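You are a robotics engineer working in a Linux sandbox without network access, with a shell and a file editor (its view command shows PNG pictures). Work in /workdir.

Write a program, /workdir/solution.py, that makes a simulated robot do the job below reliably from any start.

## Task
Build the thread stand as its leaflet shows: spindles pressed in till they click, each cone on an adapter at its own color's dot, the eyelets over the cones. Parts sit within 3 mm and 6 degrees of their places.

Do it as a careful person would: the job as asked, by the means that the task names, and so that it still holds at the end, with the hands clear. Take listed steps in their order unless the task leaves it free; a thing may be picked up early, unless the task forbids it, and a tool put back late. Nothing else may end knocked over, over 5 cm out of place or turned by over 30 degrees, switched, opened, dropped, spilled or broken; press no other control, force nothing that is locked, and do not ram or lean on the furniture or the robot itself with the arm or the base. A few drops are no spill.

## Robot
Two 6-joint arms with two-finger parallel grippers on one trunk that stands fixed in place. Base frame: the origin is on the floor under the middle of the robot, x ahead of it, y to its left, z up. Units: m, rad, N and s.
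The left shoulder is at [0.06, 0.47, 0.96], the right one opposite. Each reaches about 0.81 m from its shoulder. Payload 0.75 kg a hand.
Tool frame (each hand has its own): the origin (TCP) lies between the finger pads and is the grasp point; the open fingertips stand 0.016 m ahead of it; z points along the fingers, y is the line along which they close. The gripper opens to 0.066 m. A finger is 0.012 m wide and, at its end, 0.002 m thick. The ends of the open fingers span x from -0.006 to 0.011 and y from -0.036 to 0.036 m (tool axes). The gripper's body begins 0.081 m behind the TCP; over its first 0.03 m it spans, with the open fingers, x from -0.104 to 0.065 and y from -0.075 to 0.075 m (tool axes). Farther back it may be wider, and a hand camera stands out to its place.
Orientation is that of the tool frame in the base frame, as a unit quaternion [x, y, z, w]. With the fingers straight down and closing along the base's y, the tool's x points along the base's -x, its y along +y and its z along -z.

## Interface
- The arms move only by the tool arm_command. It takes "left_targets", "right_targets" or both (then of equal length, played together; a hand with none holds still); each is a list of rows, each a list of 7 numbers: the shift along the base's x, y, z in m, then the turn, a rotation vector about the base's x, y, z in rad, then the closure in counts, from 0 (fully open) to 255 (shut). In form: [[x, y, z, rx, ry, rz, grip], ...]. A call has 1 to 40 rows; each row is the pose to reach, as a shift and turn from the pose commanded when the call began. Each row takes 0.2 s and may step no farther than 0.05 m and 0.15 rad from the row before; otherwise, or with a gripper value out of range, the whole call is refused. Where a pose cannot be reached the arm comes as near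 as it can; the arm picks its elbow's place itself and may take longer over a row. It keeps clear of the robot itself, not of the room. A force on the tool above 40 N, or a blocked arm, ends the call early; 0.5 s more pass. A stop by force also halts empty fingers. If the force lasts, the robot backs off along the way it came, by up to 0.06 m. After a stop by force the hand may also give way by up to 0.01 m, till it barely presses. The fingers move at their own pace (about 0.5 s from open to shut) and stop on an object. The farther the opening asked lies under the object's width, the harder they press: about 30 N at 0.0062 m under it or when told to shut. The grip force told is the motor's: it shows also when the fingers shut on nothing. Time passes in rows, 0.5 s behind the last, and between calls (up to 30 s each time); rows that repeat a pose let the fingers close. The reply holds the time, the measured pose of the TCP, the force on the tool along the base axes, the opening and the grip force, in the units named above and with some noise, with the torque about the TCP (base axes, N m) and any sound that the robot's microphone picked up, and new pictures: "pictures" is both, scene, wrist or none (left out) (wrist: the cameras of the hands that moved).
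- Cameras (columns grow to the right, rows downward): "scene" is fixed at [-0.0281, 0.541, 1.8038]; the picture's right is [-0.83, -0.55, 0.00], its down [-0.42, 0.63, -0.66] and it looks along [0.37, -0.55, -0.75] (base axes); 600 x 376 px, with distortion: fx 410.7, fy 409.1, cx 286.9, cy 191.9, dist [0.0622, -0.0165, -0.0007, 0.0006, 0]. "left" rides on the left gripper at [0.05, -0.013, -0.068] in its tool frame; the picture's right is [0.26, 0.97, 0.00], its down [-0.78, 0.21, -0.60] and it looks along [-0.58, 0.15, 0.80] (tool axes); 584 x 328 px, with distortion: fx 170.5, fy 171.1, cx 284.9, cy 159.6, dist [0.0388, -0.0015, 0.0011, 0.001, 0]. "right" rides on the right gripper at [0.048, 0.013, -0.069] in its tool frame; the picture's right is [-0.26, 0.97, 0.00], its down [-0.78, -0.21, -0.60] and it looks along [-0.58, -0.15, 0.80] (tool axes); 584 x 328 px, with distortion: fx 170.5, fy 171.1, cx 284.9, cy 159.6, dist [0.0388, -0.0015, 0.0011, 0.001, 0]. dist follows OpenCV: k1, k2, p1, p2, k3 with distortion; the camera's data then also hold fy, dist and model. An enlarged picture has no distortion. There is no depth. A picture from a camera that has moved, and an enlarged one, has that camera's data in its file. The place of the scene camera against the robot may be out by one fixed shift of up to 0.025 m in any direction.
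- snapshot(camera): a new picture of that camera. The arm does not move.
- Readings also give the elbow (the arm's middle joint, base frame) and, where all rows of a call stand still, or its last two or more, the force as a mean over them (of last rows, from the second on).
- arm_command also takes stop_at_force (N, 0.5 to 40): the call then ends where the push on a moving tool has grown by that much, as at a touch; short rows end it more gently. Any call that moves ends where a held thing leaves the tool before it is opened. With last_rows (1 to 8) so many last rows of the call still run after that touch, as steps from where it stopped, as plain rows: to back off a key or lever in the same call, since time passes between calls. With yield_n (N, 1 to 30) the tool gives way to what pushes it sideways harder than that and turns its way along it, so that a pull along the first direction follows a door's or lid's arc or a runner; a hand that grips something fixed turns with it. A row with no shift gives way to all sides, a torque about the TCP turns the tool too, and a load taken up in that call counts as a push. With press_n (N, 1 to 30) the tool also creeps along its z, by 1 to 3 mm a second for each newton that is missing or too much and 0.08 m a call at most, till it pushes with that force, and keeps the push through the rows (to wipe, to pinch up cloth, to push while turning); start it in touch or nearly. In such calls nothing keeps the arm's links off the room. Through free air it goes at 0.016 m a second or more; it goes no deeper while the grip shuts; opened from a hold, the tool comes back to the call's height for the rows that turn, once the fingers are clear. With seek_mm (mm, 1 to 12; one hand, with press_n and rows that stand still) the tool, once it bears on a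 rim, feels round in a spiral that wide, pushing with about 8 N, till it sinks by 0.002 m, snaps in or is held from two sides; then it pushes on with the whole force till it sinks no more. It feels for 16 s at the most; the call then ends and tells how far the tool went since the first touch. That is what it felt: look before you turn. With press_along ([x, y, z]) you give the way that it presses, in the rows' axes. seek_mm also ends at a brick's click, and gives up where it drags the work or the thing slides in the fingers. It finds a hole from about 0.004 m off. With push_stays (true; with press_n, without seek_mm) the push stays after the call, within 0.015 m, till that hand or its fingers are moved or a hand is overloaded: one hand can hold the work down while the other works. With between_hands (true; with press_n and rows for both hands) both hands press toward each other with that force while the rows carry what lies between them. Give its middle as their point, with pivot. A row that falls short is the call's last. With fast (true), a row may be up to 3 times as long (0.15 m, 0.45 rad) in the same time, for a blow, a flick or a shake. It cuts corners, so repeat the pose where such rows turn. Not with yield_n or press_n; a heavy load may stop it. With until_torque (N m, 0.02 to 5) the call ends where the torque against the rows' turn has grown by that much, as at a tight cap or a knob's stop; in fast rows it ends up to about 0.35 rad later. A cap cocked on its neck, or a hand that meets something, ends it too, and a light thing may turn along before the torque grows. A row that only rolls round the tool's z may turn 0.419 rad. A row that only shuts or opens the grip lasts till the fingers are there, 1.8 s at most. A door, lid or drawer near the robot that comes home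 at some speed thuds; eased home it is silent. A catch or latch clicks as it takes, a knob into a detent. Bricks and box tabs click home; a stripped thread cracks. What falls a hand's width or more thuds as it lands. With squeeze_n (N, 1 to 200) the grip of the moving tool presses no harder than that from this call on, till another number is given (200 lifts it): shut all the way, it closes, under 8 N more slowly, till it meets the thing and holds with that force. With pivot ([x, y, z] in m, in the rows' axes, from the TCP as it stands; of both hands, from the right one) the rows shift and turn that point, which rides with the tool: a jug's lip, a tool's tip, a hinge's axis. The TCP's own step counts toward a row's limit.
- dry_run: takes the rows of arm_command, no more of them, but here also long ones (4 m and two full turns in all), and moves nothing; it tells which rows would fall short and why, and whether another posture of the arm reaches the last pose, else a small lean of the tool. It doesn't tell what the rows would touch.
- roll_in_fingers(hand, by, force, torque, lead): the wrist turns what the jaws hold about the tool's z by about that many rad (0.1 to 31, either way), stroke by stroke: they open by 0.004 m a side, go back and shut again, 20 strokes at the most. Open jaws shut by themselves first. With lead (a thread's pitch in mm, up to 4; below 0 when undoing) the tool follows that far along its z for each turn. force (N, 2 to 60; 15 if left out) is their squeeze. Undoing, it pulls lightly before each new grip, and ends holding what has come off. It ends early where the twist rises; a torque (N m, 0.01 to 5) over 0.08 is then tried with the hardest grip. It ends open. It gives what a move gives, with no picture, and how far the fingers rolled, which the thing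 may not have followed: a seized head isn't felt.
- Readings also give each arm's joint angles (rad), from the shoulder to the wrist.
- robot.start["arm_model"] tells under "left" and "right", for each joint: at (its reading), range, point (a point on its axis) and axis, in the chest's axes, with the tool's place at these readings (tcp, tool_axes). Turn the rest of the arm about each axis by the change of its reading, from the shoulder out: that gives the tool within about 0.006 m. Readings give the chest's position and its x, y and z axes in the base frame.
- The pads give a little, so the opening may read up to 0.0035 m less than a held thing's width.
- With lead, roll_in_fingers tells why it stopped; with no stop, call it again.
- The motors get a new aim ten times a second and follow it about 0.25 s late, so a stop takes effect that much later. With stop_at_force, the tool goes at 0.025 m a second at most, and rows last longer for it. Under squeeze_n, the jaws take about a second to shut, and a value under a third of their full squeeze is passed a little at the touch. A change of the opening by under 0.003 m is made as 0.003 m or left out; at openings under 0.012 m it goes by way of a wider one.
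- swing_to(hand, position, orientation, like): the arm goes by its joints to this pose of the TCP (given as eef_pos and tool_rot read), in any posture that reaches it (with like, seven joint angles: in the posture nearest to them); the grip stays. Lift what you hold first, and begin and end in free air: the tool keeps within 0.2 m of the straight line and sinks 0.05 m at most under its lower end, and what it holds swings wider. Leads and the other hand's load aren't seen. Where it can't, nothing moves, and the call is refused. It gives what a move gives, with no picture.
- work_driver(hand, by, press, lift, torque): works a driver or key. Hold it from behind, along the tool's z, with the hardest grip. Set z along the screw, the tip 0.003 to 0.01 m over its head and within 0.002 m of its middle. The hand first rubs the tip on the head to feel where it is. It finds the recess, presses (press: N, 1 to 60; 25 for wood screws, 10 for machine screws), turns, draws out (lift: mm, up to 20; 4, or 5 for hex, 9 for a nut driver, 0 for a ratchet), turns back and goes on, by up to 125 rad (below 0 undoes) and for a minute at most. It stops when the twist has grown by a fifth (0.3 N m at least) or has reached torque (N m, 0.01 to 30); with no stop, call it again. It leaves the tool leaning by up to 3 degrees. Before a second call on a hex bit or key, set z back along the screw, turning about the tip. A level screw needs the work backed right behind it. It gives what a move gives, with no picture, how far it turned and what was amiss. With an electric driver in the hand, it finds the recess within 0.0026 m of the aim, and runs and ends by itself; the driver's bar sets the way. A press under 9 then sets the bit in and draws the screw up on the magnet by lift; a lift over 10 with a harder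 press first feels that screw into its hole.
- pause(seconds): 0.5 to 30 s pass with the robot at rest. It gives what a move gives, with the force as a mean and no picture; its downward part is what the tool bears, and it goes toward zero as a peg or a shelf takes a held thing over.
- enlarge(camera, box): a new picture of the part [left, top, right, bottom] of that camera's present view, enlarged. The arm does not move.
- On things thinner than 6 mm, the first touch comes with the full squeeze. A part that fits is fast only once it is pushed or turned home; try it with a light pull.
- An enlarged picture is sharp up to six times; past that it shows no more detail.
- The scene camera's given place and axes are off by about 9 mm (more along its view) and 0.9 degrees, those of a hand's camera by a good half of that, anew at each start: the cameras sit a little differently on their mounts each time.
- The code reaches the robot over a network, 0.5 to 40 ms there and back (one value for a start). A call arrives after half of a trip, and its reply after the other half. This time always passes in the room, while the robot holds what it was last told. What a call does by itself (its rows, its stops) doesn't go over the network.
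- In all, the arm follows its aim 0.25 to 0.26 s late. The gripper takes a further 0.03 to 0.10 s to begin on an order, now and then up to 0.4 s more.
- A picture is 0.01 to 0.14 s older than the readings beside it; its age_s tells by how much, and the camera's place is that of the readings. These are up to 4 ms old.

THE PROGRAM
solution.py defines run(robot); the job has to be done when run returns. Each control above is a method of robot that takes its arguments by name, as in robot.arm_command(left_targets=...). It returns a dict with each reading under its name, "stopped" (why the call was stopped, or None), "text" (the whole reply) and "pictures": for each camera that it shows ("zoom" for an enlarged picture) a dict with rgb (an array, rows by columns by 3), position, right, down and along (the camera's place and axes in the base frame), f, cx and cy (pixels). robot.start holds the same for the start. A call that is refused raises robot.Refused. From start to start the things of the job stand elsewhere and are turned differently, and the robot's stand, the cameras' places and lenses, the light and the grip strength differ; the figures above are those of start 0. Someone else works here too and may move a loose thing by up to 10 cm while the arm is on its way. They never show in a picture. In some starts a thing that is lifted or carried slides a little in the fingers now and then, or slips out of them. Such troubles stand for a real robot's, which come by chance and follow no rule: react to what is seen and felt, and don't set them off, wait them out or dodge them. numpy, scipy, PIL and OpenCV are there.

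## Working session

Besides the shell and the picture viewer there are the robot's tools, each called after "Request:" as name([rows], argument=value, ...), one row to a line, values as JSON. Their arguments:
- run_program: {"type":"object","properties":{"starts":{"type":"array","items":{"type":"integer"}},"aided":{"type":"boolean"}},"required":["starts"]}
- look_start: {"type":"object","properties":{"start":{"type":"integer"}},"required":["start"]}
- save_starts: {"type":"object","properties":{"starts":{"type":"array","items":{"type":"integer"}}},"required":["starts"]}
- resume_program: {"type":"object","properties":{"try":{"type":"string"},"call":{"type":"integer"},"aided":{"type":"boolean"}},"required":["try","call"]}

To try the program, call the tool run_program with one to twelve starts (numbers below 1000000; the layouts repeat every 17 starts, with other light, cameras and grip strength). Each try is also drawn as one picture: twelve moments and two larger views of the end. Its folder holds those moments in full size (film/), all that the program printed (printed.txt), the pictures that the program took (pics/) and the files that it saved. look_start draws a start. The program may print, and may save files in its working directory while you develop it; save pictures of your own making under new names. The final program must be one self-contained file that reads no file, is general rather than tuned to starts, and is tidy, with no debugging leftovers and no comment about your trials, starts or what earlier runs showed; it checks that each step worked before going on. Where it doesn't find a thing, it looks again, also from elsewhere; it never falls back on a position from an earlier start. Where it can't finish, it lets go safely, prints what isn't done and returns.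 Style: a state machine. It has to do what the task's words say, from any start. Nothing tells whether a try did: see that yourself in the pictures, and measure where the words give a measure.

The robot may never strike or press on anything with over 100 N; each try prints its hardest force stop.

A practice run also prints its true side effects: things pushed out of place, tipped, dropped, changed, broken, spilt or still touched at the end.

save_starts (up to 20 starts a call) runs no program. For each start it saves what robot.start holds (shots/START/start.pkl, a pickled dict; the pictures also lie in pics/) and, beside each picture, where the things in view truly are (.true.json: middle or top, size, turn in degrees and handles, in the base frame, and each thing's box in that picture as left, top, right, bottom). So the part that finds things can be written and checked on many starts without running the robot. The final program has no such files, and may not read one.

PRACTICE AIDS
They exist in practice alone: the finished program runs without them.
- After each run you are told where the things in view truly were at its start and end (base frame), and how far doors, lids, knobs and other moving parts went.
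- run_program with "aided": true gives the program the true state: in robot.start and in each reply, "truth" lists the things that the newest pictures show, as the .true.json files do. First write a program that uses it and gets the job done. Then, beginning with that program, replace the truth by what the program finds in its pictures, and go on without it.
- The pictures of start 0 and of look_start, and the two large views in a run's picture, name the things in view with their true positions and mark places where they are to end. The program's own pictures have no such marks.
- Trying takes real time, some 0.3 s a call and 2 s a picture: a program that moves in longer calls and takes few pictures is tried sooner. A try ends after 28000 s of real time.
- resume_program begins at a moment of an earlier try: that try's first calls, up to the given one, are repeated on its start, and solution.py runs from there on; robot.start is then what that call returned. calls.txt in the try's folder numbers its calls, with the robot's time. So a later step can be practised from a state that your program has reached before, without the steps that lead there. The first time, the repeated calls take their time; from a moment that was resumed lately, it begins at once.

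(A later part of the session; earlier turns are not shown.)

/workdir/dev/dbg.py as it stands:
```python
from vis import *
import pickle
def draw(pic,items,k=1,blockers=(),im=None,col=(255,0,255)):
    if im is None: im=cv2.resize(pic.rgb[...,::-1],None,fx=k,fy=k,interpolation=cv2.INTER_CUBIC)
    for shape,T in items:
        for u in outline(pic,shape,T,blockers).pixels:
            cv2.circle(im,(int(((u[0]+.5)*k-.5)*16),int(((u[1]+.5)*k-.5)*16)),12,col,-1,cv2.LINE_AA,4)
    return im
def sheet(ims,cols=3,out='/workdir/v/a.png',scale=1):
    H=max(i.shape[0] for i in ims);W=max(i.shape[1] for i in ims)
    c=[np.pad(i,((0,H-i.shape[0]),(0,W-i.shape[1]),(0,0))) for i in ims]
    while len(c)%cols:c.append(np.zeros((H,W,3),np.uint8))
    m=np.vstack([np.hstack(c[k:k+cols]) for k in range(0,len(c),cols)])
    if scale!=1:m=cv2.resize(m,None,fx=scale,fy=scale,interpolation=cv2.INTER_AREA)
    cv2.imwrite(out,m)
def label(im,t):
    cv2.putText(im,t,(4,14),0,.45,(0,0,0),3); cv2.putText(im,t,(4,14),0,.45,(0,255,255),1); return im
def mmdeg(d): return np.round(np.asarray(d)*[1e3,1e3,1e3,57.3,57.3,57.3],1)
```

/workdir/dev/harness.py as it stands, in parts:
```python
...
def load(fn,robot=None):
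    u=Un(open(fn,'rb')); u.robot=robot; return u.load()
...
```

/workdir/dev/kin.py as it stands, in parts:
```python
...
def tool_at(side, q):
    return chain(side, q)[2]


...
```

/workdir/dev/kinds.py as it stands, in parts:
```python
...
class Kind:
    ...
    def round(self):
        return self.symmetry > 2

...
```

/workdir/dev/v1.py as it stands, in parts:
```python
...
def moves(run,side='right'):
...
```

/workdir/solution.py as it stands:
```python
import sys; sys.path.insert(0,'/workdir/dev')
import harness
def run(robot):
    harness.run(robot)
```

```bash
cd /workdir/dev && cat job.py
```

```text
from plan import *
from enum import Enum, auto

# ---------------------------------------------------------------- the job

MOST_SETBACKS = 9
MOST_PECKS = 8
SEAT_TOLERANCE = np.array([2.5 * MM, 5 * DEG])
LOOKOUTS = {"left": (0.25, 0.05), "right": (-0.48, -0.3, -0.14)}
REST_POSTURES = {"left": [tucked(0.9), tucked(1.5), np.array([1.5, 0.3, 1.2, 0.0, 1.9, 0.0])],
                 "right": [tucked(0.0), tucked(0.3), tucked(0.6)]}


class State(Enum):
    CALIBRATE = auto()
    SURVEY = auto()
    NEXT_STEP = auto()
    PICK = auto()
    MAKE_ROOM = auto()
    HAND_OVER = auto()
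    LINE_UP = auto()
    PRESS_HOME = auto()
    CHECK_SEAT = auto()
    RECOVER = auto()
    SET_DOWN = auto()
    FINISH = auto()
    END = auto()


class Setback(Exception):
    """A move did not do what it was meant to."""


@dataclass(eq=False)
class Step:
    """One part to fit: on which earlier step's part, where on it, how far it slides on, and with what pushes (N)."""
    name: str
    host: "Step"
    seat: np.ndarray
    lead: float
    pushes: tuple
    part: Thing = None

    @property
    def clicks(self):
        return self.name == "spindle"

    def place(self, base):
        """Where its part is to end."""
        host = self.host
        return (base.pose if not host else host.part.pose if host.part else host.place(base)) @ self.seat


def leaflet_steps(colours):
    spindles = [Step("spindle", None, shift(*hole), PEG, (10, 15, 20, 24, 28, 31)) for hole in HOLES]
    adapters = [Step("adapter", spindle, shift(z=FLANGE), SPINDLE_TOP - FLANGE, (4, 8, 12)) for spindle in spindles]
    cones = [Step(colour + " cone", spindle, shift(z=FLANGE), SPINDLE_TOP - FLANGE, (4, 8))
             for colour, spindle in zip(colours, spindles)]
    mast = Step("mast", None, shift(*SOCKET_FLOOR), SOCKET_DEPTH, (6, 12, 18, 24))
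    bar = Step("bar", mast, shift(z=MAST_SHOULDER), MAST_TOP - MAST_SHOULDER, (5, 10, 16, 22))
    return spindles + adapters + cones + [mast, bar]


class Builder:
    """The state machine; each state is the method of that name, and returns the next state."""

    def __init__(self, robot):
        self.bench, self.state, self.setbacks = Bench(robot), State.CALIBRATE, 0
        self.steps, self.step, self.part, self.twist = [], None, None, np.eye(4)

    def advance(self):
        try:
            self.state = getattr(self, self.state.name.lower())()
        except Setback as setback:
            print(f"{self.state.name.lower()}: {setback}")
            self.setbacks += 1
            self.state = State.RECOVER if self.setbacks < MOST_SETBACKS + 4 else State.END

    # ---- states

    def calibrate(self):
        for arm in self.bench.arms:
            self.bench.calibrate_hand(arm)
            arm.travel([arm.posture, self.rest_posture(arm)])
        return State.SURVEY

    def survey(self):
        bench = self.bench
        for camera, picture in self.views():
            bench.study(camera, picture)
            if bench.one("base") and not self.steps:
                colours = bench.dot_colours(camera, picture)
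                self.steps = leaflet_steps(colours) if colours else []
        if not (bench.one("base") and self.steps):
            raise Setback("the base and its dots are not to be seen")
        return self.onward()

    def next_step(self):
        self.step, self.part, self.setbacks = self.due, None, 0
        return State.PICK if self.step else State.FINISH

    def pick(self):
        option = NO_OPTION
        for part in self.bench.loose(self.step.name):
            option = self.plan(part).picking(option, aside=self.step is not self.due)
        if not option.choice:
            return State.MAKE_ROOM
        self.part, arm, grip = option.choice
        self.park(self.bench.other(arm))
        self.take_hold(arm, grip)
        self.glide(arm, shift(z=LIFT) @ arm.pose)
        self.check_hold(arm)
        return self.onward()

    def make_room(self):
        """Turn to a tall part of a later step that stands in the way, to lay it aside."""
        bench, wanted = self.bench, self.bench.loose(self.due.name)
        hindrances = [(np.linalg.norm((thing.middle - part.middle)[:2]) - thing.corners[:, 2].max() + TABLE, k)
                      for k, step in enumerate(self.steps) for thing in bench.loose(step.name) for part in wanted
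                      if step.name != self.due.name and thing.middle[2] > TABLE + 0.03]
        if self.step is not self.due or not hindrances or min(hindrances)[0] > 0.02:
            self.step = self.due
            raise Setback(f"no {self.step.name} is within sight and reach")
        self.step = self.steps[min(hindrances)[1]]
        return State.PICK

    def hand_over(self):
        giver, taker = self.holder, self.bench.other(self.holder)
        option = self.plan(self.part).passing(giver, giver.grip)
        if not option.choice:
            return State.SET_DOWN
        meeting, grip = option.choice
        self.park(taker)
        self.go(giver, meeting @ giver.grip.pose)
        self.check_hold(giver)
        self.take_hold(taker, grip)
        self.let_go(giver)
        self.park(giver)
        self.check_hold(taker)
        return self.onward()

    def line_up(self):
        """Bring the part over its seat, and dab it down from just above until it goes on."""
        bench, arm, lead = self.bench, self.holder, self.step.lead
        self.twist = inv(self.target) @ self.plan(self.part).seating(arm.grip).choice
        self.go(arm, self.tool_over_seat(lead + HOVER))
        self.check_hold(arm)
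        bench.review(arm.camera, arm.camera.take(), [bench.one("base")])
        if not bench.one("base"):
            raise Setback("the base is not where it was")
        self.sight(bench.overview)
        self.sight(arm.camera)
        arm.clicked = False
        for _ in range(MOST_PECKS):
            for leeway in (0.7 * MM, 0.9 * MM, 1.2 * MM):
                self.glide(arm, self.tool_over_seat(lead + 3.5 * MM), 0.004)
                self.sight(arm.camera)
                if np.linalg.norm(self.mouth_miss) < leeway:
                    break
            self.glide(arm, self.tool_over_seat(lead - 7 * MM), 0.003, free=False)
            if arm.clicked or self.sight(arm.camera) and self.height < lead - 2.5 * MM:
                return State.PRESS_HOME
            arm.relax()
            self.glide(arm, shift(z=8 * MM) @ arm.pose, 0.004)
        raise Setback(f"the {self.step.name} does not go on")

    def press_home(self):
        arm, step = self.fitter, self.step
        if not arm.load:
            self.take_hold(arm, arm.grip)
            self.check_hold(arm)
        self.glide(arm, self.tool_over_seat(0.0), 0.006, free=False)
        for force in step.pushes:
            if arm.clicked or not arm.push(joints_for(arm.side, self.tool_over_seat(max(self.height, 0))),
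                                           self.target[:3, 3], -EZ * force):
                break
            if not step.clicks and self.sight(arm.camera) and self.height < MM:
                break
        arm.relax()
        self.leave_on_seat()
        self.let_go(arm)
        return State.CHECK_SEAT

    def check_seat(self):
        arm, part, step = self.fitter, self.part, self.step
        if not any(self.sight(camera) and self.height_doubt < 0.8 * MM for camera in self.inspections()):
            self.give_up_for_lost()
            raise Setback(f"the {step.name} is not on its seat")
        miss = np.linalg.norm(gap(part.local, step.seat @ self.twist).reshape(2, 3), axis=1)
        if (miss > SEAT_TOLERANCE).any() or step.clicks and not arm.clicked and self.height > 0.6 * MM:
            raise Setback(f"the {step.name} is not home")
        step.part = part
        return State.NEXT_STEP

    def recover(self):
        bench = self.bench
        if self.holder and self.holder.width < EMPTY:
            self.holder.load = None
            if bench.one("base") and np.linalg.norm(self.mouth_miss) < 8 * MM:
                self.leave_on_seat()
                self.come_clear(self.fitter)
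                return State.CHECK_SEAT
            self.give_up_for_lost()
        for arm in sorted(bench.arms, key=lambda arm: arm is self.holder):
            self.come_clear(arm)
        if self.setbacks >= MOST_SETBACKS:
            return State.SET_DOWN if self.holder else State.FINISH
        if self.holder:
            bench.study(bench.overview, bench.panorama())
            fit_to_go_on = self.setbacks % 2 and bench.one("base") and self.sight_load(self.holder)
            return self.onward() if fit_to_go_on else State.SET_DOWN
        return State.SURVEY if self.setbacks > 1 or not self.step or bench.mislaid() else self.onward()

    def set_down(self):
        """Lay the part on the table, to be picked up afresh."""
        arm, part = self.holder, self.part
        self.park(self.bench.other(arm))
        place = self.plan(part).laying(arm).choice
        if place is None:
            raise Setback(f"there is no room to lay the {part.kind.name} down")
        self.go(arm, shift(z=LIFT) @ place @ inv(part.local))
        self.check_hold(arm)
        self.glide(arm, shift(z=-MM) @ place @ inv(part.local), 0.006, free=False)
        part.put(place, part.kind.doubt(place, 5 * MM))
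        self.let_go(arm)
        self.bench.study(arm.camera, arm.camera.take())
        self.step, self.part, self.setbacks = self.due, None, self.setbacks + 1
        return State.PICK if self.setbacks < MOST_SETBACKS else State.FINISH

    def finish(self):
        for arm in self.bench.arms:
            self.park(arm)
        return State.END

    # ---- where the part is, and where it is to go

    @property
    def holder(self):
        return next((arm for arm in self.bench.arms if arm.load), None)

    @property
    def due(self):
        return next((step for step in self.steps if not step.part), None)

    @property
    def host(self):
        return self.step.host.part if self.step.host else self.bench.one("base")

    @property
    def target(self):
        return self.step.place(self.bench.one("base"))

    @property
    def fitter(self):
        return nearest_arm(self.bench, self.target)

    @property
    def height(self):
        return (inv(self.target) @ self.part.pose)[2, 3]

    @property
    def height_doubt(self):
        return self.bench.belief.relation(self.part, self.host)[1][2, 2] ** 0.5

    @property
    def mouth_miss(self):
        """How far sideways the end that goes on first is off its line."""
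        tip = EZ * -PEG if self.step.clicks else np.zeros(3)
        return apply(inv(self.target) @ self.part.pose, tip)[:2]

    def tool_over_seat(self, height):
        return self.target @ self.twist @ shift(z=height) @ inv(self.part.local)

    def plan(self, part):
        return Plan(self.bench, part, self.target, self.step.lead)

    def onward(self):
        """The state that takes the job on from where the part is now."""
        if not self.step:
            return State.NEXT_STEP
        if not (self.part and self.part.parent):
            return State.PICK
        if not self.holder:
            return State.PRESS_HOME
        if self.step is not self.due:
            return State.SET_DOWN
        if self.holder is not self.fitter:
            return State.HAND_OVER
        return State.SET_DOWN if self.plan(self.part).seating(self.holder.grip).choice is None else State.LINE_UP

    def leave_on_seat(self):
        """Once it is let go, the part stays as high as it is or slides down."""
        half = np.clip(self.height, 0, self.step.lead) / 2
        doubt = spread((0.4 * MM, 0.4 * MM, half + 2 * MM), 2 * DEG)
        self.part.put(self.step.seat @ self.twist @ shift(z=half), doubt, self.host)
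        self.bench.one("base").loosen(spread((0.5 * MM, 0.5 * MM, 0), (0, 0, 0.3 * DEG)))

    def give_up_for_lost(self):
        place = self.part.kind.settled(self.part.pose, TABLE)
        self.part.put(place, self.part.kind.doubt(place, 8 * MM))
        self.bench.miss(self.part)

    # ---- moves

    def go(self, arm, goal):
        """Travel to a tool pose or a posture, round whatever is in the way."""
        goal = joints_for(arm.side, goal) if goal.ndim == 2 else goal
        way = route(self.bench, arm, goal) if np.isfinite(strain(goal)) else None
        if way is None:
            raise Setback(f"there is no free way for the {arm.side} hand")
        if not arm.travel(way):
            raise Setback(f"the {arm.side} hand was stopped on its way")

    def glide(self, arm, goal, step=0.012, free=True):
        if not arm.glide(goal, step, free):
            raise Setback(f"the {arm.side} hand was stopped")

    def rest_posture(self, arm):
        """The posture at rest that hides least of the table from the fixed camera."""
        table = np.array([(x, y, TABLE) for x in np.arange(0.3, 0.7, 0.04) for y in np.arange(-0.68, 0.42, 0.04)])
        eye = self.bench.overview.pose[:3, 3]
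        return min(REST_POSTURES[arm.side], key=lambda q: hidden_by(arm.body(q), eye, table, 0.005).sum() // 4)

    def park(self, arm):
        rest = self.rest_posture(arm)
        if sweep(arm.posture, rest) > 0.05:
            self.go(arm, rest)

    def come_clear(self, arm):
        """Lift the load off whatever it is close to, or draw the empty hand back from it."""
        if not arm.load and arm.closure == SHUT and arm.width > EMPTY:
            arm.open_to(arm.width + 0.012)
        for _ in range(4):
            goal = shift(z=0.025) @ arm.pose if arm.load else arm.pose @ shift(z=-0.025)
            crowded = space_for(self.bench, arm).crowding(laden(arm, arm.posture), ON_THE_WAY) > 0.5
            if crowded and np.isfinite(strain(joints_for(arm.side, goal))):
                arm.glide(goal, free=False)

    def take_hold(self, arm, grip):
        bench, part, camera = self.bench, self.part, arm.camera
        self.go(arm, part.pose @ grip.pose @ shift(z=-STAND_OFF))
        arm.open_to(grip.opening)
        picture = camera.take()
        bench.review(camera, picture, [thing for thing in bench.things if thing is not part and thing.kind.roughness < MM])
        if not bench.track(camera, picture, part, [] if part.parent else [part.kind.doubt(part.pose, 6 * MM)]):
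            if not part.parent:
                bench.miss(part)
                bench.look_for(camera, picture, bench.mislaid())
            raise Setback(f"the {part.kind.name} is not where it was")
        bench.look_for(camera, picture, bench.mislaid())
        space = space_for(bench, arm, part)
        if any(space.crowding(parts, AT_WORK * (0, 1)) >= 1 for parts in backing(arm.side, part.pose @ grip.pose, grip.opening)):
            raise Setback(f"there is no room to grip the {part.kind.name}")
        self.glide(arm, part.pose @ grip.pose @ shift(z=-0.024))
        if not bench.measure(camera, camera.take(part.corners), part):
            raise Setback(f"the {part.kind.name} is not where it was")
        for _ in range(3):
            self.glide(arm, part.pose @ grip.pose, 0.006)
            if np.linalg.norm(gap(arm.pose, part.pose @ grip.pose)[:3]) < 2 * MM:
                break
        held = inv(arm.pose) @ part.pose
        arm.open_to(0)
        if not max(grip.width - 4.5 * MM, EMPTY) < arm.width < grip.width + 2 * MM:
            raise Setback(f"the fingers closed to {arm.width / MM:.1f} mm")
        held[:3, 3] -= EY * apply(held @ grip.pose, (PAD_MIDDLE, 0, 0.006))[1]
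        part.put(held, spread(0, 0), arm)
        arm.load, arm.grip = part, grip
        part.loosen(arm.slip_doubt())

    def let_go(self, arm):
        arm.load = None
        arm.open_to(arm.grip.opening)
        self.glide(arm, arm.pose @ shift(z=-STAND_OFF))

    # ---- looks

    def views(self):
        """Pictures of the whole table from the fixed camera, then of its parts from the hands; elsewhere each time."""
        bench = self.bench
        for arm in bench.arms:
            self.park(arm)
        yield bench.overview, bench.panorama()
        stray = rot(EZ * 2.4 * self.setbacks) @ EX * 0.06 * bool(self.setbacks)
        for arm in bench.arms:
            arm.open_to(OPEN)
            for y in LOOKOUTS[arm.side]:
                point = np.array([bench.front + 0.11, y, TABLE]) + stray
                if self.look_from_above(arm, point):
                    yield arm.camera, arm.camera.take(box_corners(point - (0.11, 0.17, 0), point + (0.17, 0.17, 0)))
            self.park(arm)

    def inspections(self):
        """The cameras to look at the seat with, each as soon as it is in place."""
        arm = self.fitter
        yield arm.camera
        yield self.bench.overview
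        if self.look_from_above(arm, self.part.middle):
            yield arm.camera
        self.park(arm)
        yield self.bench.overview

    def look_from_above(self, arm, point):
        posture = lookout(space_for(self.bench, arm), arm, point)
        if posture is not None:
            self.go(arm, posture)
        return posture is not None

    def sight_load(self, arm):
        """Measure how the load sits between the fingers."""
        part, camera, slip = arm.load, arm.camera, arm.slip_doubt()
        found = (self.bench.track(camera, camera.take(part.corners), part, [4 * slip])
                 or self.bench.track(camera, camera.take(), part, [16 * slip, 64 * slip]))
        arm.grip = arm.grip._replace(pose=inv(part.local))
        return found

    def check_hold(self, arm):
        if arm.width < EMPTY or not self.sight_load(arm):
            raise Setback(f"the {self.part.kind.name} is not in the hand as it was")

    def sight(self, camera):
        """Measure the part and what it goes on in one picture; tells whether the part was seen."""
        bench, mouth = self.bench, apply(self.target, EZ * self.step.lead)
        picture = camera.take(np.r_[self.part.corners, box_corners(mouth - (0.04, 0.05, 0), mouth + (0.04, 0.05, 0))])
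        for thing in dict.fromkeys((bench.one("base"), self.host)):
            if bench.in_view(camera, picture, thing) > 0.1:
                bench.measure(camera, picture, thing)
        slips = [4 * self.holder.slip_doubt()] if self.holder and camera.arm else []
        return bench.in_view(camera, picture, self.part) > 0.1 and bench.track(camera, picture, self.part, slips)


def run(robot):
    builder = Builder(robot)
    while builder.state is not State.END:
        builder.advance()
    undone = [step.name for step in builder.steps if not step.part] if builder.steps else ["everything"]
    print("not fitted: " + ", ".join(undone) if undone else "the thread stand is built")
```

```bash
cd /workdir/dev && cat v1.py rp.py f2.py ed.py; cat pp.sh; ls; ls ../runs | tail -30
```

```text
from harness import *
def moves(run,side='right'):
    mv,st=pickle.load(open(glob.glob(f'/workdir/runs/{run}*')[0]+'/moves.pkl','rb'))
    B=load(glob.glob(glob.glob(f'/workdir/runs/{run}*')[0]+'/st/0000*')[0]); a=B.bench.arms[side=='right']
    T=tool_at(side,a.aim); q=a.joints; out=[]
    for n,s,rows,ja,pos,qt,stop,press,t in mv:
        if s!=side: continue
        aims=joints_for(side,np.array([moved(T,r[:6]) for r in rows])); T=moved(T,rows[-1][:6])
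        q1=np.delete(ja,2)*JOINT_SIGNS[side]; out.append((n,q,aims,q1,stop,t)); q=q1
    return out
if __name__=='__main__':
    lo,hi=int(sys.argv[2]),int(sys.argv[3]); M=[m for m in moves(sys.argv[1]) if lo<=m[0]<=hi]
    q0=np.median([m[3] for m in M],0); a0=np.median([m[2][-1]-m[3] for m in M],0); print(q0,a0*1e3)
    np.set_printoptions(precision=1,formatter={'float':lambda x:f'{x:6.1f}'})
    for n,q,aims,q1,stop,t in M:
        k=-2 if len(aims)>1 else -1
        print(n,len(aims),'dq',(q1-q)*1e3,' peak aim-q1',(aims[k]-a0-q1)*1e3,' end aim-q1',(aims[-1]-a0-q1)*1e3)
"""offline replay of recorded runs: replay(run,call) -> builder positioned at the state that holds that call"""
from harness import *
import harness,json
class Diverged(Exception): pass
class Replay(Rec):
    def __init__(s,d,n):
        s.d=d; s.n=n; s.Refused=Diverged
        s.calls={int(l.split()[0]):l.split()[3] for l in open(d+'/calls.txt') if l[0].isdigit()}
        pics=sorted((f for f in glob.glob(d+'/pics/*.png') if '/000_' not in f),key=lambda f:int(f.split('/')[-1].split('_')[0]))
        s.pics=dict(zip([k for k,v in s.calls.items() if v!='arm_command'],pics))
        s.moves={m[0]:m for m in pickle.load(open(d+'/moves.pkl','rb'))[0]}
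        s.lines={int(m[1]):(float(m[2])*1e-3,m[3]) for l in open(d+'/log.txt') if (m:=re.match(r'#(\d+) \w \d+ rows.* w(\S+) (.*)',l))}
    def data(s,n):
        f=s.pics[n]; return dict(json.load(open(f[:-4]+'.json')),rgb=cv2.imread(f)[...,::-1])
    def arm_command(s,**k):
        s.n+=1
        if s.n not in s.moves: raise Diverged(s.n)
        m=s.moves[s.n]; w,t=s.lines[s.n]
        return {m[1]+'_joint angles':m[3],m[1]+'_grip_width':w,m[1]+'_force':[0,0,0],'stopped':m[6],'text':t.strip()}
    def snapshot(s,camera,box=None):
        s.n+=1
        if s.n not in s.pics: raise Diverged(s.n)
        return {'pictures':{camera:s.data(s.n),'zoom':s.data(s.n)}}
    enlarge=snapshot
def rdir(run): return sorted(glob.glob(f'/workdir/runs/{run}*'))[0]
def states(run):
    out={}
    for f in sorted(glob.glob(rdir(run)+'/st/*.pkl'),key=os.path.getmtime): out[int(f.split('/')[-1][:4])]=f
    return out
def at(run,call):
    S=states(run); n=max(k for k in S if k<call); R=Replay(rdir(run),n); return load(S[n],R),R
CASES=[]
def hook(R):
    def measure(s,picture,thing,blockers,seen=None):
        picture.pose=s.pose; H,doubt=s.belief.relation(thing,s); doubt=1.5*doubt+thing.kind.model_doubt; T=thing.pose; P=s.pose
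        f=M0(s,picture,thing,blockers,seen)
        if seen is None and picture.width<700: CASES.append(dict(run=R.d,n=R.n,cam=s.name,P=P,cast=picture.cast.copy(),kind=thing.kind,T=T,doubt=doubt,blockers=[b for b in blockers],ok=bool(f),on=type(thing.parent).__name__))
        return f
    Camera.measure=measure
M0=Camera.measure
def cases(run,call):
    B,R=at(run,call); hook(R); CASES.clear()
    try: B.advance()
    except Diverged as e: print('diverged',e)
    return list(CASES)
_R={}
def picture(c):
    if c['run'] not in _R: _R[c['run']]=Replay(c['run'],0)
    p=Picture(_R[c['run']].data(c['n'])); p.pose=c['P']; p.cast=c['cast']; return p
def refit(c,p=None,k=1):
    p=p or picture(c); f=fit(p,c['kind'].shape,c['kind'].paint,c['T'],c['doubt']*k,c['blockers']); d=gap(f.pose,c['T'])
    return p,f,d@np.linalg.solve(c['doubt']*k,d)
def show(c,p,f,chi):
    im=draw(p,[(c['kind'].shape,c['T'])],blockers=c['blockers'],col=(0,0,255)); im=draw(p,[(c['kind'].shape,f.pose)],blockers=c['blockers'],im=im,col=(0,255,0))
    return label(im,f"{c['run'][-3:]}#{c['n']} {c['kind'].name} {c['ok']} sh{f.share:.2f} cov{f.cover:.2f} sup{f.support:.0f} chi{chi:.0f}")
from rp import *
def allcases():
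    C=[]
    for f in sorted(glob.glob('../data/cases_*.pkl')):
        seen=set()
        for c in pickle.load(open(f,'rb')):
            if (c['n'],c['kind']) in seen: continue
            seen.add((c['n'],c['kind'])); c['kind']=KINDS[c['kind']]; C.append(c)
    return C
if __name__=='__main__':
    last=None
    for c in allcases():
        if c['kind'].name in('rack',) or c['run'][-3:]=='172' and c['n']>520 or c['run'][-3:]=='171' and c['n']>512: continue
        p,f,chi=refit(c); core=core_in_view(p,c['kind'].shape,f.pose,c['blockers'])
        tone=np.median(sample(p.tone,p.project(core)),0)-p.cast if len(core) else 0
        print(c['run'][-3:],c['n'],c['cam'][0],c['kind'].name,c['on'][:4],f"sh{f.share:.2f} cov{f.cover:.2f} sup{f.support:.0f} chi{chi:.0f} core{len(core)}",np.round(tone,2))
def sub(fn,a,b):
    s=open(fn).read(); assert s.count(a)==1,(fn,a[:60],s.count(a)); open(fn,'w').write(s.replace(a,b))
def between(fn,a,b,new):
    s=open(fn).read(); assert s.count(a)==1,(fn,a,s.count(a)); i=s.index(a); j=s.index(b,i+1) if b else len(s); open(fn,'w').write(s[:i]+new+s[j:])
timeout 570 python paper.py "$@" > ../v/paper.txt; grep -v "^\(yellow\|green\|blue\|adapter\|red\)[^!L]*$" ../v/paper.txt | sed 's/ q\[[^]]*\]//; s/\(pick [0-9.]*\( [0-9]*s\)\? \)*\(pick [0-9.]*\( [0-9]*s\)\?\)/\3/' | cut -c1-260
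__pycache__
arm.py
b1.py
belief.py
bench.py
c1.py
c2.py
c3.py
c4.py
c5.py
c6.py
c7.py
c8.py
dbg.py
ed.py
f1.py
f2.py
f3.py
f4.py
g1.py
g2.py
g3.py
g4.py
g5.py
g6.py
g7.py
g8.py
geo.py
harness.py
job.py
k1.py
k2.py
k3.py
kin.py
kin_006_start7.pkl
kin_old.py
kinds.py
lg.py
m1.py
m2.py
m3.py
m4.py
meas.py
ov.py
p1.py
paper.py
plan.py
pp.sh
rp.py
s1.py
s2.py
s3.py
shapes.py
sol_dev.py
t1.py
t2.py
top.py
v1.py
vis.py
vis_old.py
x1.py
xl.py
022_start126
022_start127
023_start128
023_start129
023_start130
023_start131
023_start132
023_start133
023_start134
023_start135
024_start136
024_start139
024_start140
024_start145
024_start146
024_start148
025_start146
025_start152
026_start170
026_start171
026_start172
026_start173
026_start177
026_start178
026_start181
026_start183
026_start185
027_start170
028_start170
029_start170
```

```bash
cd /workdir/dev && for r in 027 028 029; do echo == $r; cut -c1-220 ../runs/${r}_start170/printed.txt | head -70; done; ls ../runs/029_start170; cat x1.py | head -60
```

```text
== 027
still [   0.0    0.0    0.0    2.0    2.0   -1.0] [  -0.1    0.0    0.1]
still [   0.0    0.0   -1.0    2.0    2.0   -1.0] [   0.0    0.1    0.2]
still [   0.0    0.0   -1.0    2.0    2.0   -1.0] [   0.0    0.2    0.4]
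still [   0.0    0.0   -1.0    2.0    2.0   -1.0] [   0.2    0.3    0.9]
still [   0.0    0.0   -1.0    2.0    2.0   -1.0] [   0.3    0.4    1.0]
updown [   0.0   -7.0  -20.0    7.0    6.0  -12.0] [   2.3    2.8    9.8]
updown [   0.0   -9.0  -17.0    7.0    6.0  -14.0] [   1.5    1.9    9.2]
updown [   0.0   -9.0  -19.0    7.0    6.0  -14.0] [   2.1    2.8   10.1]
updown [   0.0   -7.0  -17.0    7.0    6.0  -12.0] [   1.7    2.3    9.1]
updown [   0.0   -7.0  -22.0    9.0    7.0  -14.0] [   2.3    2.8   10.4]
updown [   0.0   -9.0  -19.0    9.0    6.0  -15.0] [   1.9    2.8   10.5]
onecall [   0.0   -9.0  -20.0    9.0    6.0  -15.0] [   2.1    3.0   10.5]
onecall [   0.0   -9.0  -19.0    7.0    6.0  -12.0] [   1.8    2.6   10.0]
onecall [   0.0   -9.0  -19.0    9.0    6.0  -15.0] [   1.9    2.9   10.5]
onecall [   0.0   -9.0  -19.0    7.0    6.0  -12.0] [   1.8    2.7    9.9]
onecall [   0.0   -9.0  -17.0    5.0    4.0  -10.0] [   1.7    2.5    9.4]
onecall [   0.0   -9.0  -17.0    7.0    6.0  -12.0] [   1.7    2.6    9.8]
joint [  -5.0   -9.0  -19.0    5.0    2.0   -8.0] [   3.7    1.0   10.6]
joint [  -4.0  -12.0  -10.0    0.0   -1.0   -1.0] [   2.6    0.4    9.4]
joint [  -4.0   -9.0  -19.0    7.0   -1.0   -8.0] [   3.2    2.0   10.5]
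joint [  -5.0  -10.0  -14.0    0.0   -3.0   -1.0] [   3.7    0.8    9.9]
joint [  -4.0   -9.0  -17.0    2.0    2.0   -3.0] [   3.6    0.9    9.9]
joint [  -5.0  -12.0   -8.0   -5.0   -5.0    0.0] [   3.4    0.3    9.7]
jointlong [  -5.0   -9.0  -15.0    5.0   -3.0   -8.0] [   3.5    1.4    9.4]
jointlong [  -5.0  -10.0  -10.0   -5.0   -5.0   -1.0] [   3.4    0.8   10.1]
jointlong [  -4.0  -10.0  -12.0    2.0    0.0   -5.0] [   2.8    0.7    9.2]
jointlong [  -4.0  -10.0  -14.0    2.0    0.0    0.0] [   2.8    0.8   10.0]
jointlong [  -4.0  -10.0  -10.0   -7.0   -1.0    2.0] [   3.0    1.0    9.8]
jointlong [  -4.0  -10.0  -14.0    0.0   -3.0   -3.0] [   3.3    1.5   10.4]
still [  -4.0  -10.0  -14.0    0.0   -3.0   -3.0] [   3.2    1.4   10.2]
still [  -4.0  -10.0  -14.0    0.0   -3.0   -3.0] [   3.1    1.4   10.0]
still [  -4.0  -10.0  -12.0    0.0   -3.0   -3.0] [   3.0    1.5   10.0]
still [  -4.0  -10.0  -12.0    0.0   -3.0   -3.0] [   2.9    1.5    9.8]
still [  -4.0  -10.0  -12.0    0.0   -3.0   -3.0] [   2.8    1.5    9.6]
== 028
== 029
calls.txt
film
film.png
printed.txt
solution.py
x.txt
from harness import *
def run(robot):
    np.set_printoptions(formatter={'float':lambda x:f'{x:5.1f}'})
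    r0=robot.start; q0=np.delete(r0['right_joint angles'],2); p0=np.array(r0['right_eef_pos']); f=open('x.txt','w')
    R0=Rotation.from_quat(r0['right_tool_rot'])
    def go(rows,tag=None,**k):
        r=robot.arm_command(right_targets=[[*map(float,x),255] for x in rows],pictures='none',**k)
        if tag: print(tag,(np.delete(r['right_joint angles'],2)-q0)*1e3,(np.array(r['right_eef_pos'])-p0)*1e3,(Rotation.from_quat(r['right_tool_rot'])*R0.inv()).as_rotvec()*1e3,file=f,flush=True)
        return r
    print(r0['right_joint angles'],r0['right_eef_pos'],r0['right_tool_rot'],file=f)
    go([np.r_[0,0,z,0,0,0] for z in (.01,.02,.03)],'up')
    T=tool_at('right',q0); e=np.eye(6)
    def J(d): return gap(tool_at('right',q0+d),T)
    h=np.array([1,1,1,-1,1,1])*np.array([.012,.03,.03,.03,.02,.03]); Z=np.zeros(6)
    for k in range(6): go([J(-h*s) for s in (.5,1,1,0,0)],'bigstep')
    for w in (.03,.06):
        for k in range(6): go([J(-h*s) for s in (.5,1,1,.7,.4,.2)]+[J(-w*e[5]),Z,Z],f'wiggle{w}')
    for k in range(10): go([J(.002*e[4]-.05*e[5]),J(.002*e[4]),J(.002*e[4])],f'j5 {2*k+2}')
    for k in range(10): go([J(.002*e[3]-.05*e[5]),J(.002*e[3]),J(.002*e[3])],f'j4 {2*k+2}')
```

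```bash
cd /workdir/dev && cat ../runs/029_start170/x.txt; cat ../runs/028_start170/x.txt | head -70; cat ../runs/028_start170/solution.py | head -30
```

```text
[0.899, 0.41, 0.0, 1.607, -1.201, 0.895, 1.663] [0.5055, -0.1435, 0.9773] [0.028, 0.873, -0.046, 0.486]
up [  0.0 -19.0 -54.0  63.0  35.0 -101.0] [  1.6   1.9  22.0] [-12.3   8.6   1.8]
bigstep [ -5.0 -43.0 -64.0  67.0  32.0 -111.0] [  3.8   1.4  38.1] [  9.3  -7.5   3.3]
bigstep [ -4.0 -43.0 -64.0  63.0  34.0 -108.0] [  3.2   2.0  38.6] [ 10.1 -12.1   1.7]
bigstep [ -5.0 -43.0 -61.0  61.0  32.0 -103.0] [  3.3   0.7  37.8] [ 12.9 -10.5   0.8]
bigstep [ -4.0 -45.0 -61.0  56.0  32.0 -96.0] [  3.3   1.3  38.9] [ 13.7 -15.1  -0.8]
bigstep [ -4.0 -45.0 -64.0  67.0  35.0 -106.0] [  3.2   1.2  39.4] [ 13.9 -10.6  -1.0]
bigstep [ -4.0 -45.0 -55.0  56.0  32.0 -97.0] [  2.9   0.9  37.6] [ 10.9 -14.9  -0.0]
wiggle0.03 [ -4.0 -45.0 -61.0  61.0  34.0 -108.0] [  3.1   0.8  38.8] [ 10.1 -12.1   1.7]
wiggle0.03 [ -4.0 -45.0 -62.0  61.0  34.0 -106.0] [  3.1   1.3  39.5] [ 10.0 -14.8   1.7]
wiggle0.03 [ -4.0 -45.0 -62.0  58.0  28.0 -106.0] [  3.6   1.7  39.5] [ 11.5 -14.8   7.1]
wiggle0.03 [ -4.0 -45.0 -64.0  61.0  32.0 -106.0] [  3.4   1.7  40.0] [ 14.4 -15.0   1.9]
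wiggle0.03 [ -5.0 -43.0 -62.0  61.0  32.0 -106.0] [  3.7   1.0  38.9] [ 11.1 -12.2  -0.1]
wiggle0.03 [ -5.0 -43.0 -62.0  61.0  32.0 -108.0] [  3.5   1.3  39.0] [  9.1 -12.0   3.4]
wiggle0.06 [ -4.0 -43.0 -62.0  58.0  35.0 -103.0] [  3.3   1.2  39.3] [  9.2 -14.9  -1.0]
wiggle0.06 [ -4.0 -43.0 -64.0  65.0  35.0 -115.0] [  3.0   1.5  38.7] [  3.8 -10.0   4.9]
wiggle0.06 [ -4.0 -43.0 -61.0  60.0  30.0 -106.0] [  3.3   1.5  38.0] [  8.2 -11.9   5.1]
wiggle0.06 [ -5.0 -43.0 -62.0  63.0  30.0 -113.0] [  3.6   1.4  38.5] [  7.2 -11.8   6.9]
wiggle0.06 [ -5.0 -43.0 -61.0  60.0  32.0 -104.0] [  3.5   0.7  38.3] [  9.2 -14.9  -1.0]
wiggle0.06 [ -4.0 -43.0 -61.0  61.0  30.0 -110.0] [  3.3   1.2  38.2] [  7.2 -11.8   6.9]
j5 2 [ -4.0 -43.0 -61.0  65.0  35.0 -115.0] [  2.8   0.5  37.3] [  2.2  -7.2   3.9]
j5 4 [ -4.0 -43.0 -61.0  61.0  39.0 -111.0] [  2.8   0.0  37.4] [ -0.5  -9.9   0.2]
j5 6 [ -4.0 -43.0 -59.0  54.0  39.0 -101.0] [  3.3  -0.1  38.3] [  4.0 -14.7  -3.9]
j5 8 [ -4.0 -43.0 -59.0  61.0  39.0 -110.0] [  2.8  -0.1  37.0] [  0.5 -10.0  -1.5]
j5 10 [ -4.0 -43.0 -59.0  60.0  40.0 -106.0] [  2.9  -0.5  37.2] [  1.4 -11.8  -3.2]
j5 12 [ -4.0 -43.0 -59.0  60.0  44.0 -115.0] [  2.6  -1.0  37.3] [ -8.4  -9.6  -1.9]
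j5 14 [ -2.0 -43.0 -59.0  60.0  47.0 -101.0] [  2.4  -1.4  37.1] [  2.5 -13.0  -9.5]
j5 16 [ -2.0 -43.0 -59.0  60.0  44.0 -110.0] [  2.4  -0.9  37.0] [ -3.8  -9.9  -6.2]
j5 18 [ -2.0 -42.0 -59.0  61.0  53.0 -110.0] [  2.0  -2.4  36.6] [ -7.0  -8.2 -12.7]
j5 20 [ -2.0 -42.0 -59.0  60.0  56.0 -106.0] [  2.3  -3.2  36.9] [ -6.9 -10.0 -17.1]
j4 2 [ -2.0 -42.0 -59.0  60.0  54.0 -108.0] [  2.3  -2.7  36.8] [ -7.1  -9.9 -12.6]
j4 4 [ -2.0 -42.0 -59.0  61.0  49.0 -111.0] [  2.1  -1.9  36.3] [ -7.1  -5.3  -8.3]
j4 6 [ -2.0 -42.0 -59.0  63.0  54.0 -103.0] [  1.8  -2.8  36.0] [ -1.2  -5.9 -18.7]
j4 8 [ -2.0 -42.0 -59.0  67.0  53.0 -104.0] [  1.3  -2.2  35.3] [ -0.4  -4.1 -16.1]
j4 10 [ -2.0 -42.0 -59.0  70.0  54.0 -110.0] [  1.0  -2.4  34.8] [ -3.0  -1.2 -15.4]
j4 12 [ -2.0 -42.0 -59.0  68.0  56.0 -103.0] [  1.2  -3.3  35.1] [ -0.2  -4.2 -20.6]
j4 14 [ -2.0 -42.0 -59.0  68.0  58.0 -104.0] [  1.1  -3.3  34.9] [ -2.9  -4.1 -19.8]
j4 16 [ -2.0 -42.0 -59.0  72.0  56.0 -103.0] [  1.0  -2.8  34.7] [  2.6  -1.7 -21.4]
j4 18 [ -2.0 -42.0 -59.0  74.0  58.0 -104.0] [  0.7  -3.1  34.3] [  2.7   0.1 -21.5]
j4 20 [ -2.0 -42.0 -59.0  74.0  60.0 -101.0] [  0.6  -3.3  34.2] [  4.6  -0.1 -25.0]
[0.899, 0.41, 0.0, 1.607, -1.201, 0.895, 1.663] [0.5055, -0.1435, 0.9773] [0.028, 0.873, -0.046, 0.486]
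up [  0.0 -19.0 -54.0  63.0  35.0 -101.0] [  1.6   1.9  22.0] [-12.3   8.6   1.8]
roll 3 [  0.0 -19.0 -55.0  63.0  35.0 -103.0] [  1.6   2.0  22.3] [-11.3   8.5   0.1]
roll 6 [  0.0 -19.0 -55.0  63.0  35.0 -97.0] [  1.8   2.0  22.8] [ -7.6   8.3  -2.5]
roll 9 [  0.0 -21.0 -55.0  63.0  35.0 -96.0] [  2.0   2.1  23.9] [ -5.0   6.4  -3.1]
roll 12 [  0.0 -23.0 -55.0  61.0  35.0 -94.0] [  1.8   2.3  25.1] [ -2.4   3.5  -3.9]
roll 15 [  0.0 -24.0 -55.0  61.0  35.0 -94.0] [  1.8   2.3  25.2] [ -1.7   1.8  -1.1]
roll 18 [  0.0 -24.0 -55.0  61.0  34.0 -92.0] [  1.8   2.6  25.4] [  1.0   1.7  -1.8]
roll 21 [  0.0 -24.0 -55.0  61.0  34.0 -92.0] [  1.8   2.6  25.6] [  0.3   1.6  -4.6]
roll 24 [  0.0 -24.0 -55.0  63.0  37.0 -87.0] [  1.8   2.0  25.9] [  4.9   1.3  -8.8]
roll 27 [  0.0 -26.0 -55.0  63.0  37.0 -85.0] [  1.8   2.1  26.2] [  6.7   3.0  -7.9]
roll 30 [  0.0 -26.0 -55.0  63.0  34.0 -82.0] [  1.7   2.4  26.3] [ 12.1   2.7  -9.5]
roll 33 [  0.0 -26.0 -55.0  63.0  34.0 -82.0] [  1.7   2.4  26.5] [ 11.2   2.8  -7.7]
roll 36 [  0.0 -26.0 -57.0  63.0  37.0 -71.0] [  1.7   2.0  26.7] [ 19.5   0.5 -14.4]
j5 2 [  0.0 -26.0 -57.0  63.0  37.0 -68.0] [  1.8   2.1  26.9] [ 21.4   0.3 -17.9]
j5 4 [  0.0 -26.0 -57.0  61.0  37.0 -68.0] [  1.8   2.1  27.1] [ 21.3  -2.4 -17.9]
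j5 6 [  0.0 -26.0 -55.0  61.0  37.0 -68.0] [  1.8   2.1  27.2] [ 23.0  -2.5 -16.9]
j5 8 [  0.0 -28.0 -55.0  61.0  35.0 -68.0] [  1.7   2.1  27.3] [ 23.0  -2.5 -16.9]
j5 10 [  0.0 -28.0 -55.0  60.0  46.0 -66.0] [  1.7   0.3  27.7] [ 18.0  -2.5 -24.3]
j5 12 [  0.0 -28.0 -55.0  60.0  46.0 -66.0] [  1.7   0.3  27.9] [ 18.0  -2.5 -24.3]
j5 14 [  0.0 -28.0 -57.0  60.0  46.0 -66.0] [  1.7   0.4  28.1] [ 19.7  -2.5 -23.3]
j5 16 [  0.0 -28.0 -57.0  60.0  46.0 -66.0] [  1.7   0.3  28.2] [ 19.7  -2.5 -23.3]
j5 18 [  0.0 -28.0 -57.0  60.0  46.0 -66.0] [  1.4   0.1  28.2] [ 18.9  -3.5 -26.1]
j5 20 [  0.0 -28.0 -57.0  56.0  54.0 -63.0] [  1.8  -1.5  29.2] [ 15.3  -9.7 -32.3]
j5 22 [  0.0 -30.0 -57.0  56.0  54.0 -63.0] [  1.8  -1.5  29.4] [ 16.3  -9.8 -34.0]
j5 24 [  0.0 -30.0 -57.0  56.0  54.0 -63.0] [  1.8  -1.5  29.5] [ 16.3  -9.8 -34.0]
j1 1 [  0.0 -30.0 -57.0  56.0  54.0 -63.0] [  1.8  -1.5  29.6] [ 16.3  -9.8 -34.0]
j1 2 [  0.0 -30.0 -57.0  54.0  54.0 -63.0] [  1.8  -1.6  29.7] [ 16.3  -9.8 -34.0]
j1 3 [  0.0 -30.0 -57.0  54.0  54.0 -63.0] [  1.7  -1.7  30.0] [ 16.3  -9.8 -34.0]
j1 4 [  0.0 -30.0 -57.0  54.0  58.0 -63.0] [  1.6  -2.2  30.1] [ 15.6  -8.1 -36.8]
j1 5 [  2.0 -30.0 -57.0  54.0  60.0 -63.0] [  1.4  -2.2  30.3] [ 14.6  -8.0 -35.1]
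j1 6 [  2.0 -30.0 -57.0  56.0  60.0 -63.0] [  1.3  -2.1  30.4] [ 14.6  -8.0 -35.1]
j1 7 [  3.0 -30.0 -57.0  56.0  60.0 -63.0] [  0.7  -1.5  30.2] [ 14.6  -8.0 -35.1]
j1 8 [  3.0 -31.0 -57.0  56.0  60.0 -63.0] [  0.7  -1.4  30.3] [ 14.6  -8.0 -35.1]
j1 9 [  5.0 -31.0 -57.0  58.0  61.0 -63.0] [  0.2  -1.0  30.5] [ 14.6  -8.0 -35.1]
j1 10 [  5.0 -31.0 -57.0  58.0  61.0 -63.0] [  0.2  -1.0  30.9] [ 14.6  -8.0 -35.1]
j1 11 [  5.0 -31.0 -59.0  58.0  61.0 -63.0] [ -0.3  -0.5  31.0] [ 14.6  -8.0 -35.1]
j1 12 [  5.0 -31.0 -59.0  58.0  63.0 -63.0] [ -0.2  -0.4  31.1] [ 14.6  -8.0 -35.1]
z 0.4 [  7.0 -31.0 -59.0  58.0  65.0 -64.0] [ -0.7  -0.1  31.3] [ 14.6  -8.0 -35.1]
z 0.8 [  7.0 -31.0 -59.0  58.0  65.0 -64.0] [ -0.7   0.0  31.4] [ 14.5  -9.8 -35.0]
z 1.2 [  9.0 -31.0 -59.0  60.0  67.0 -64.0] [ -1.3   0.1  31.4] [ 13.8  -8.1 -37.8]
z 1.6 [  9.0 -31.0 -61.0  60.0  67.0 -64.0] [ -1.3   0.2  31.7] [ 14.6  -8.0 -35.1]
z 2.0 [  9.0 -31.0 -61.0  60.0  67.0 -66.0] [ -1.3   0.3  31.9] [ 14.6  -8.0 -35.1]
z 2.4 [  9.0 -31.0 -61.0  60.0  67.0 -66.0] [ -1.2   0.4  31.8] [ 14.6  -8.0 -35.1]
z 2.8 [  9.0 -31.0 -62.0  63.0  67.0 -70.0] [ -1.4   0.5  31.8] [ 13.6  -7.9 -33.3]
z 3.2 [  9.0 -31.0 -62.0  63.0  67.0 -70.0] [ -1.3   0.6  32.0] [ 12.8  -8.0 -36.1]
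z 3.6 [  9.0 -31.0 -62.0  65.0  68.0 -75.0] [ -1.5   0.4  32.1] [ 12.0  -5.2 -34.3]
z 4.0 [  9.0 -31.0 -64.0  65.0  70.0 -75.0] [ -1.5   0.5  32.5] [ 12.0  -5.2 -34.3]
z 4.4 [ 10.0 -31.0 -64.0  65.0  70.0 -75.0] [ -1.5   0.6  32.8] [ 11.9  -7.9 -34.3]
z 4.8 [ 10.0 -33.0 -64.0  67.0  70.0 -76.0] [ -1.6   0.5  32.9] [ 12.0  -5.2 -34.3]
z 5.2 [ 10.0 -33.0 -66.0  67.0  70.0 -76.0] [ -1.7   0.9  33.2] [ 12.6  -7.9 -31.6]
z 5.6 [ 10.0 -33.0 -66.0  67.0  70.0 -78.0] [ -1.7   0.9  33.4] [ 12.0  -5.2 -34.3]
z 6.0 [ 10.0 -33.0 -66.0  68.0  72.0 -78.0] [ -1.7   0.9  33.6] [ 12.0  -5.2 -34.3]
z 6.4 [ 10.0 -33.0 -68.0  68.0  68.0 -82.0] [ -1.6   1.6  33.9] [ 11.8  -5.0 -29.9]
import sys; sys.path.insert(0,'/workdir/dev')
from x1 import run
```

```bash
cd /workdir/dev && mkdir -p ../bak && cp -r ../dev ../bak/dev_026 && cat > /tmp/chk.py <<'E'
import sys; sys.path.insert(0,'/workdir/dev')
from harness import *
for run in ('026_start170','026_start181'):
    mv,st=pickle.load(open(f'/workdir/runs/{run}/moves.pkl','rb'))
    for side in('left','right'):
        d=np.array([np.array(m[4])-tool_at(side,np.delete(m[3],2)*JOINT_SIGNS[side])[:3,3] for m in mv if m[1]==side])*1e3
        print(run,side,len(d),d.mean(0),d.std(0),np.abs(d).max(0))
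E
python /tmp/chk.py; python lg.py 026_start185 660 720 | cut -c1-200 | head -90
```

```text
026_start170 left 80 [ 0.01  0.05 -0.12] [0.25 0.22 0.3 ] [0.66 0.58 0.83]
026_start170 right 618 [ 0.05 -0.03  0.07] [0.25 0.34 0.38] [0.84 1.   1.27]
026_start181 left 57 [-0.03 -0.05  0.07] [0.22 0.23 0.37] [0.53 0.67 1.08]
026_start181 right 255 [-0.    0.07 -0.02] [0.26 0.3  0.38] [0.88 0.8  1.16]
/workdir/runs/026_start185 
670 PICK mast | 670 MAKE_ !! make_room: no mast is within sight and reach
670 RECOV
670 SURVE xsmast xlmast xlmast
691 PICK mast R:h102 w8/22 l-45 c2.6 t91 <697 stopped in row 8 (right hand): the force on the tool passed its limit > !! pick: the right hand was stopped
697 RECOV
697 SURVE
719 PICK mast R:h102 w8/22 l-45 c2.6 t91 <720 stopped in row 22 (right hand): the force on the tool passed its limit> !! pick: the right hand was stopped on its way
720 RECOV
720 SURVE xsleaf
```

```bash
cd /workdir && python - <<'E'
import json,glob
import numpy as np
for d in sorted(glob.glob('shots/*'),key=lambda s:int(s.split('/')[-1]))[:17]:
    fs=glob.glob(d+'/**/*scene*.true.json',recursive=True)
    if not fs: continue
    t=json.load(open(fs[0]))
    L=t if isinstance(t,list) else t.get('things',t)
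    out=[]
    for o in L:
        n=o.get('name','')
        if any(k in n for k in('vase','dish','leaflet','plant','bowl','stand_base','base','rack')):
            p=o.get('middle') or o.get('top')
            out.append(f"{n[:10]}({p[0]:.2f},{p[1]:.2f})")
    xs=[(o.get('middle') or o.get('top')) for o in L if any(k in o.get('name','') for k in('cone','adapter','spindle','mast','bar'))]
    xs=np.array(xs)
    print(d.split('/')[-1],' '.join(out),'parts x',xs[:,0].min().round(2),xs[:,0].max().round(2),'y',xs[:,1].min().round(2),xs[:,1].max().round(2))
E
```

```text
Traceback (most recent call last):
  File "<stdin>", line 13, in <module>
TypeError: 'NoneType' object is not subscriptable
```

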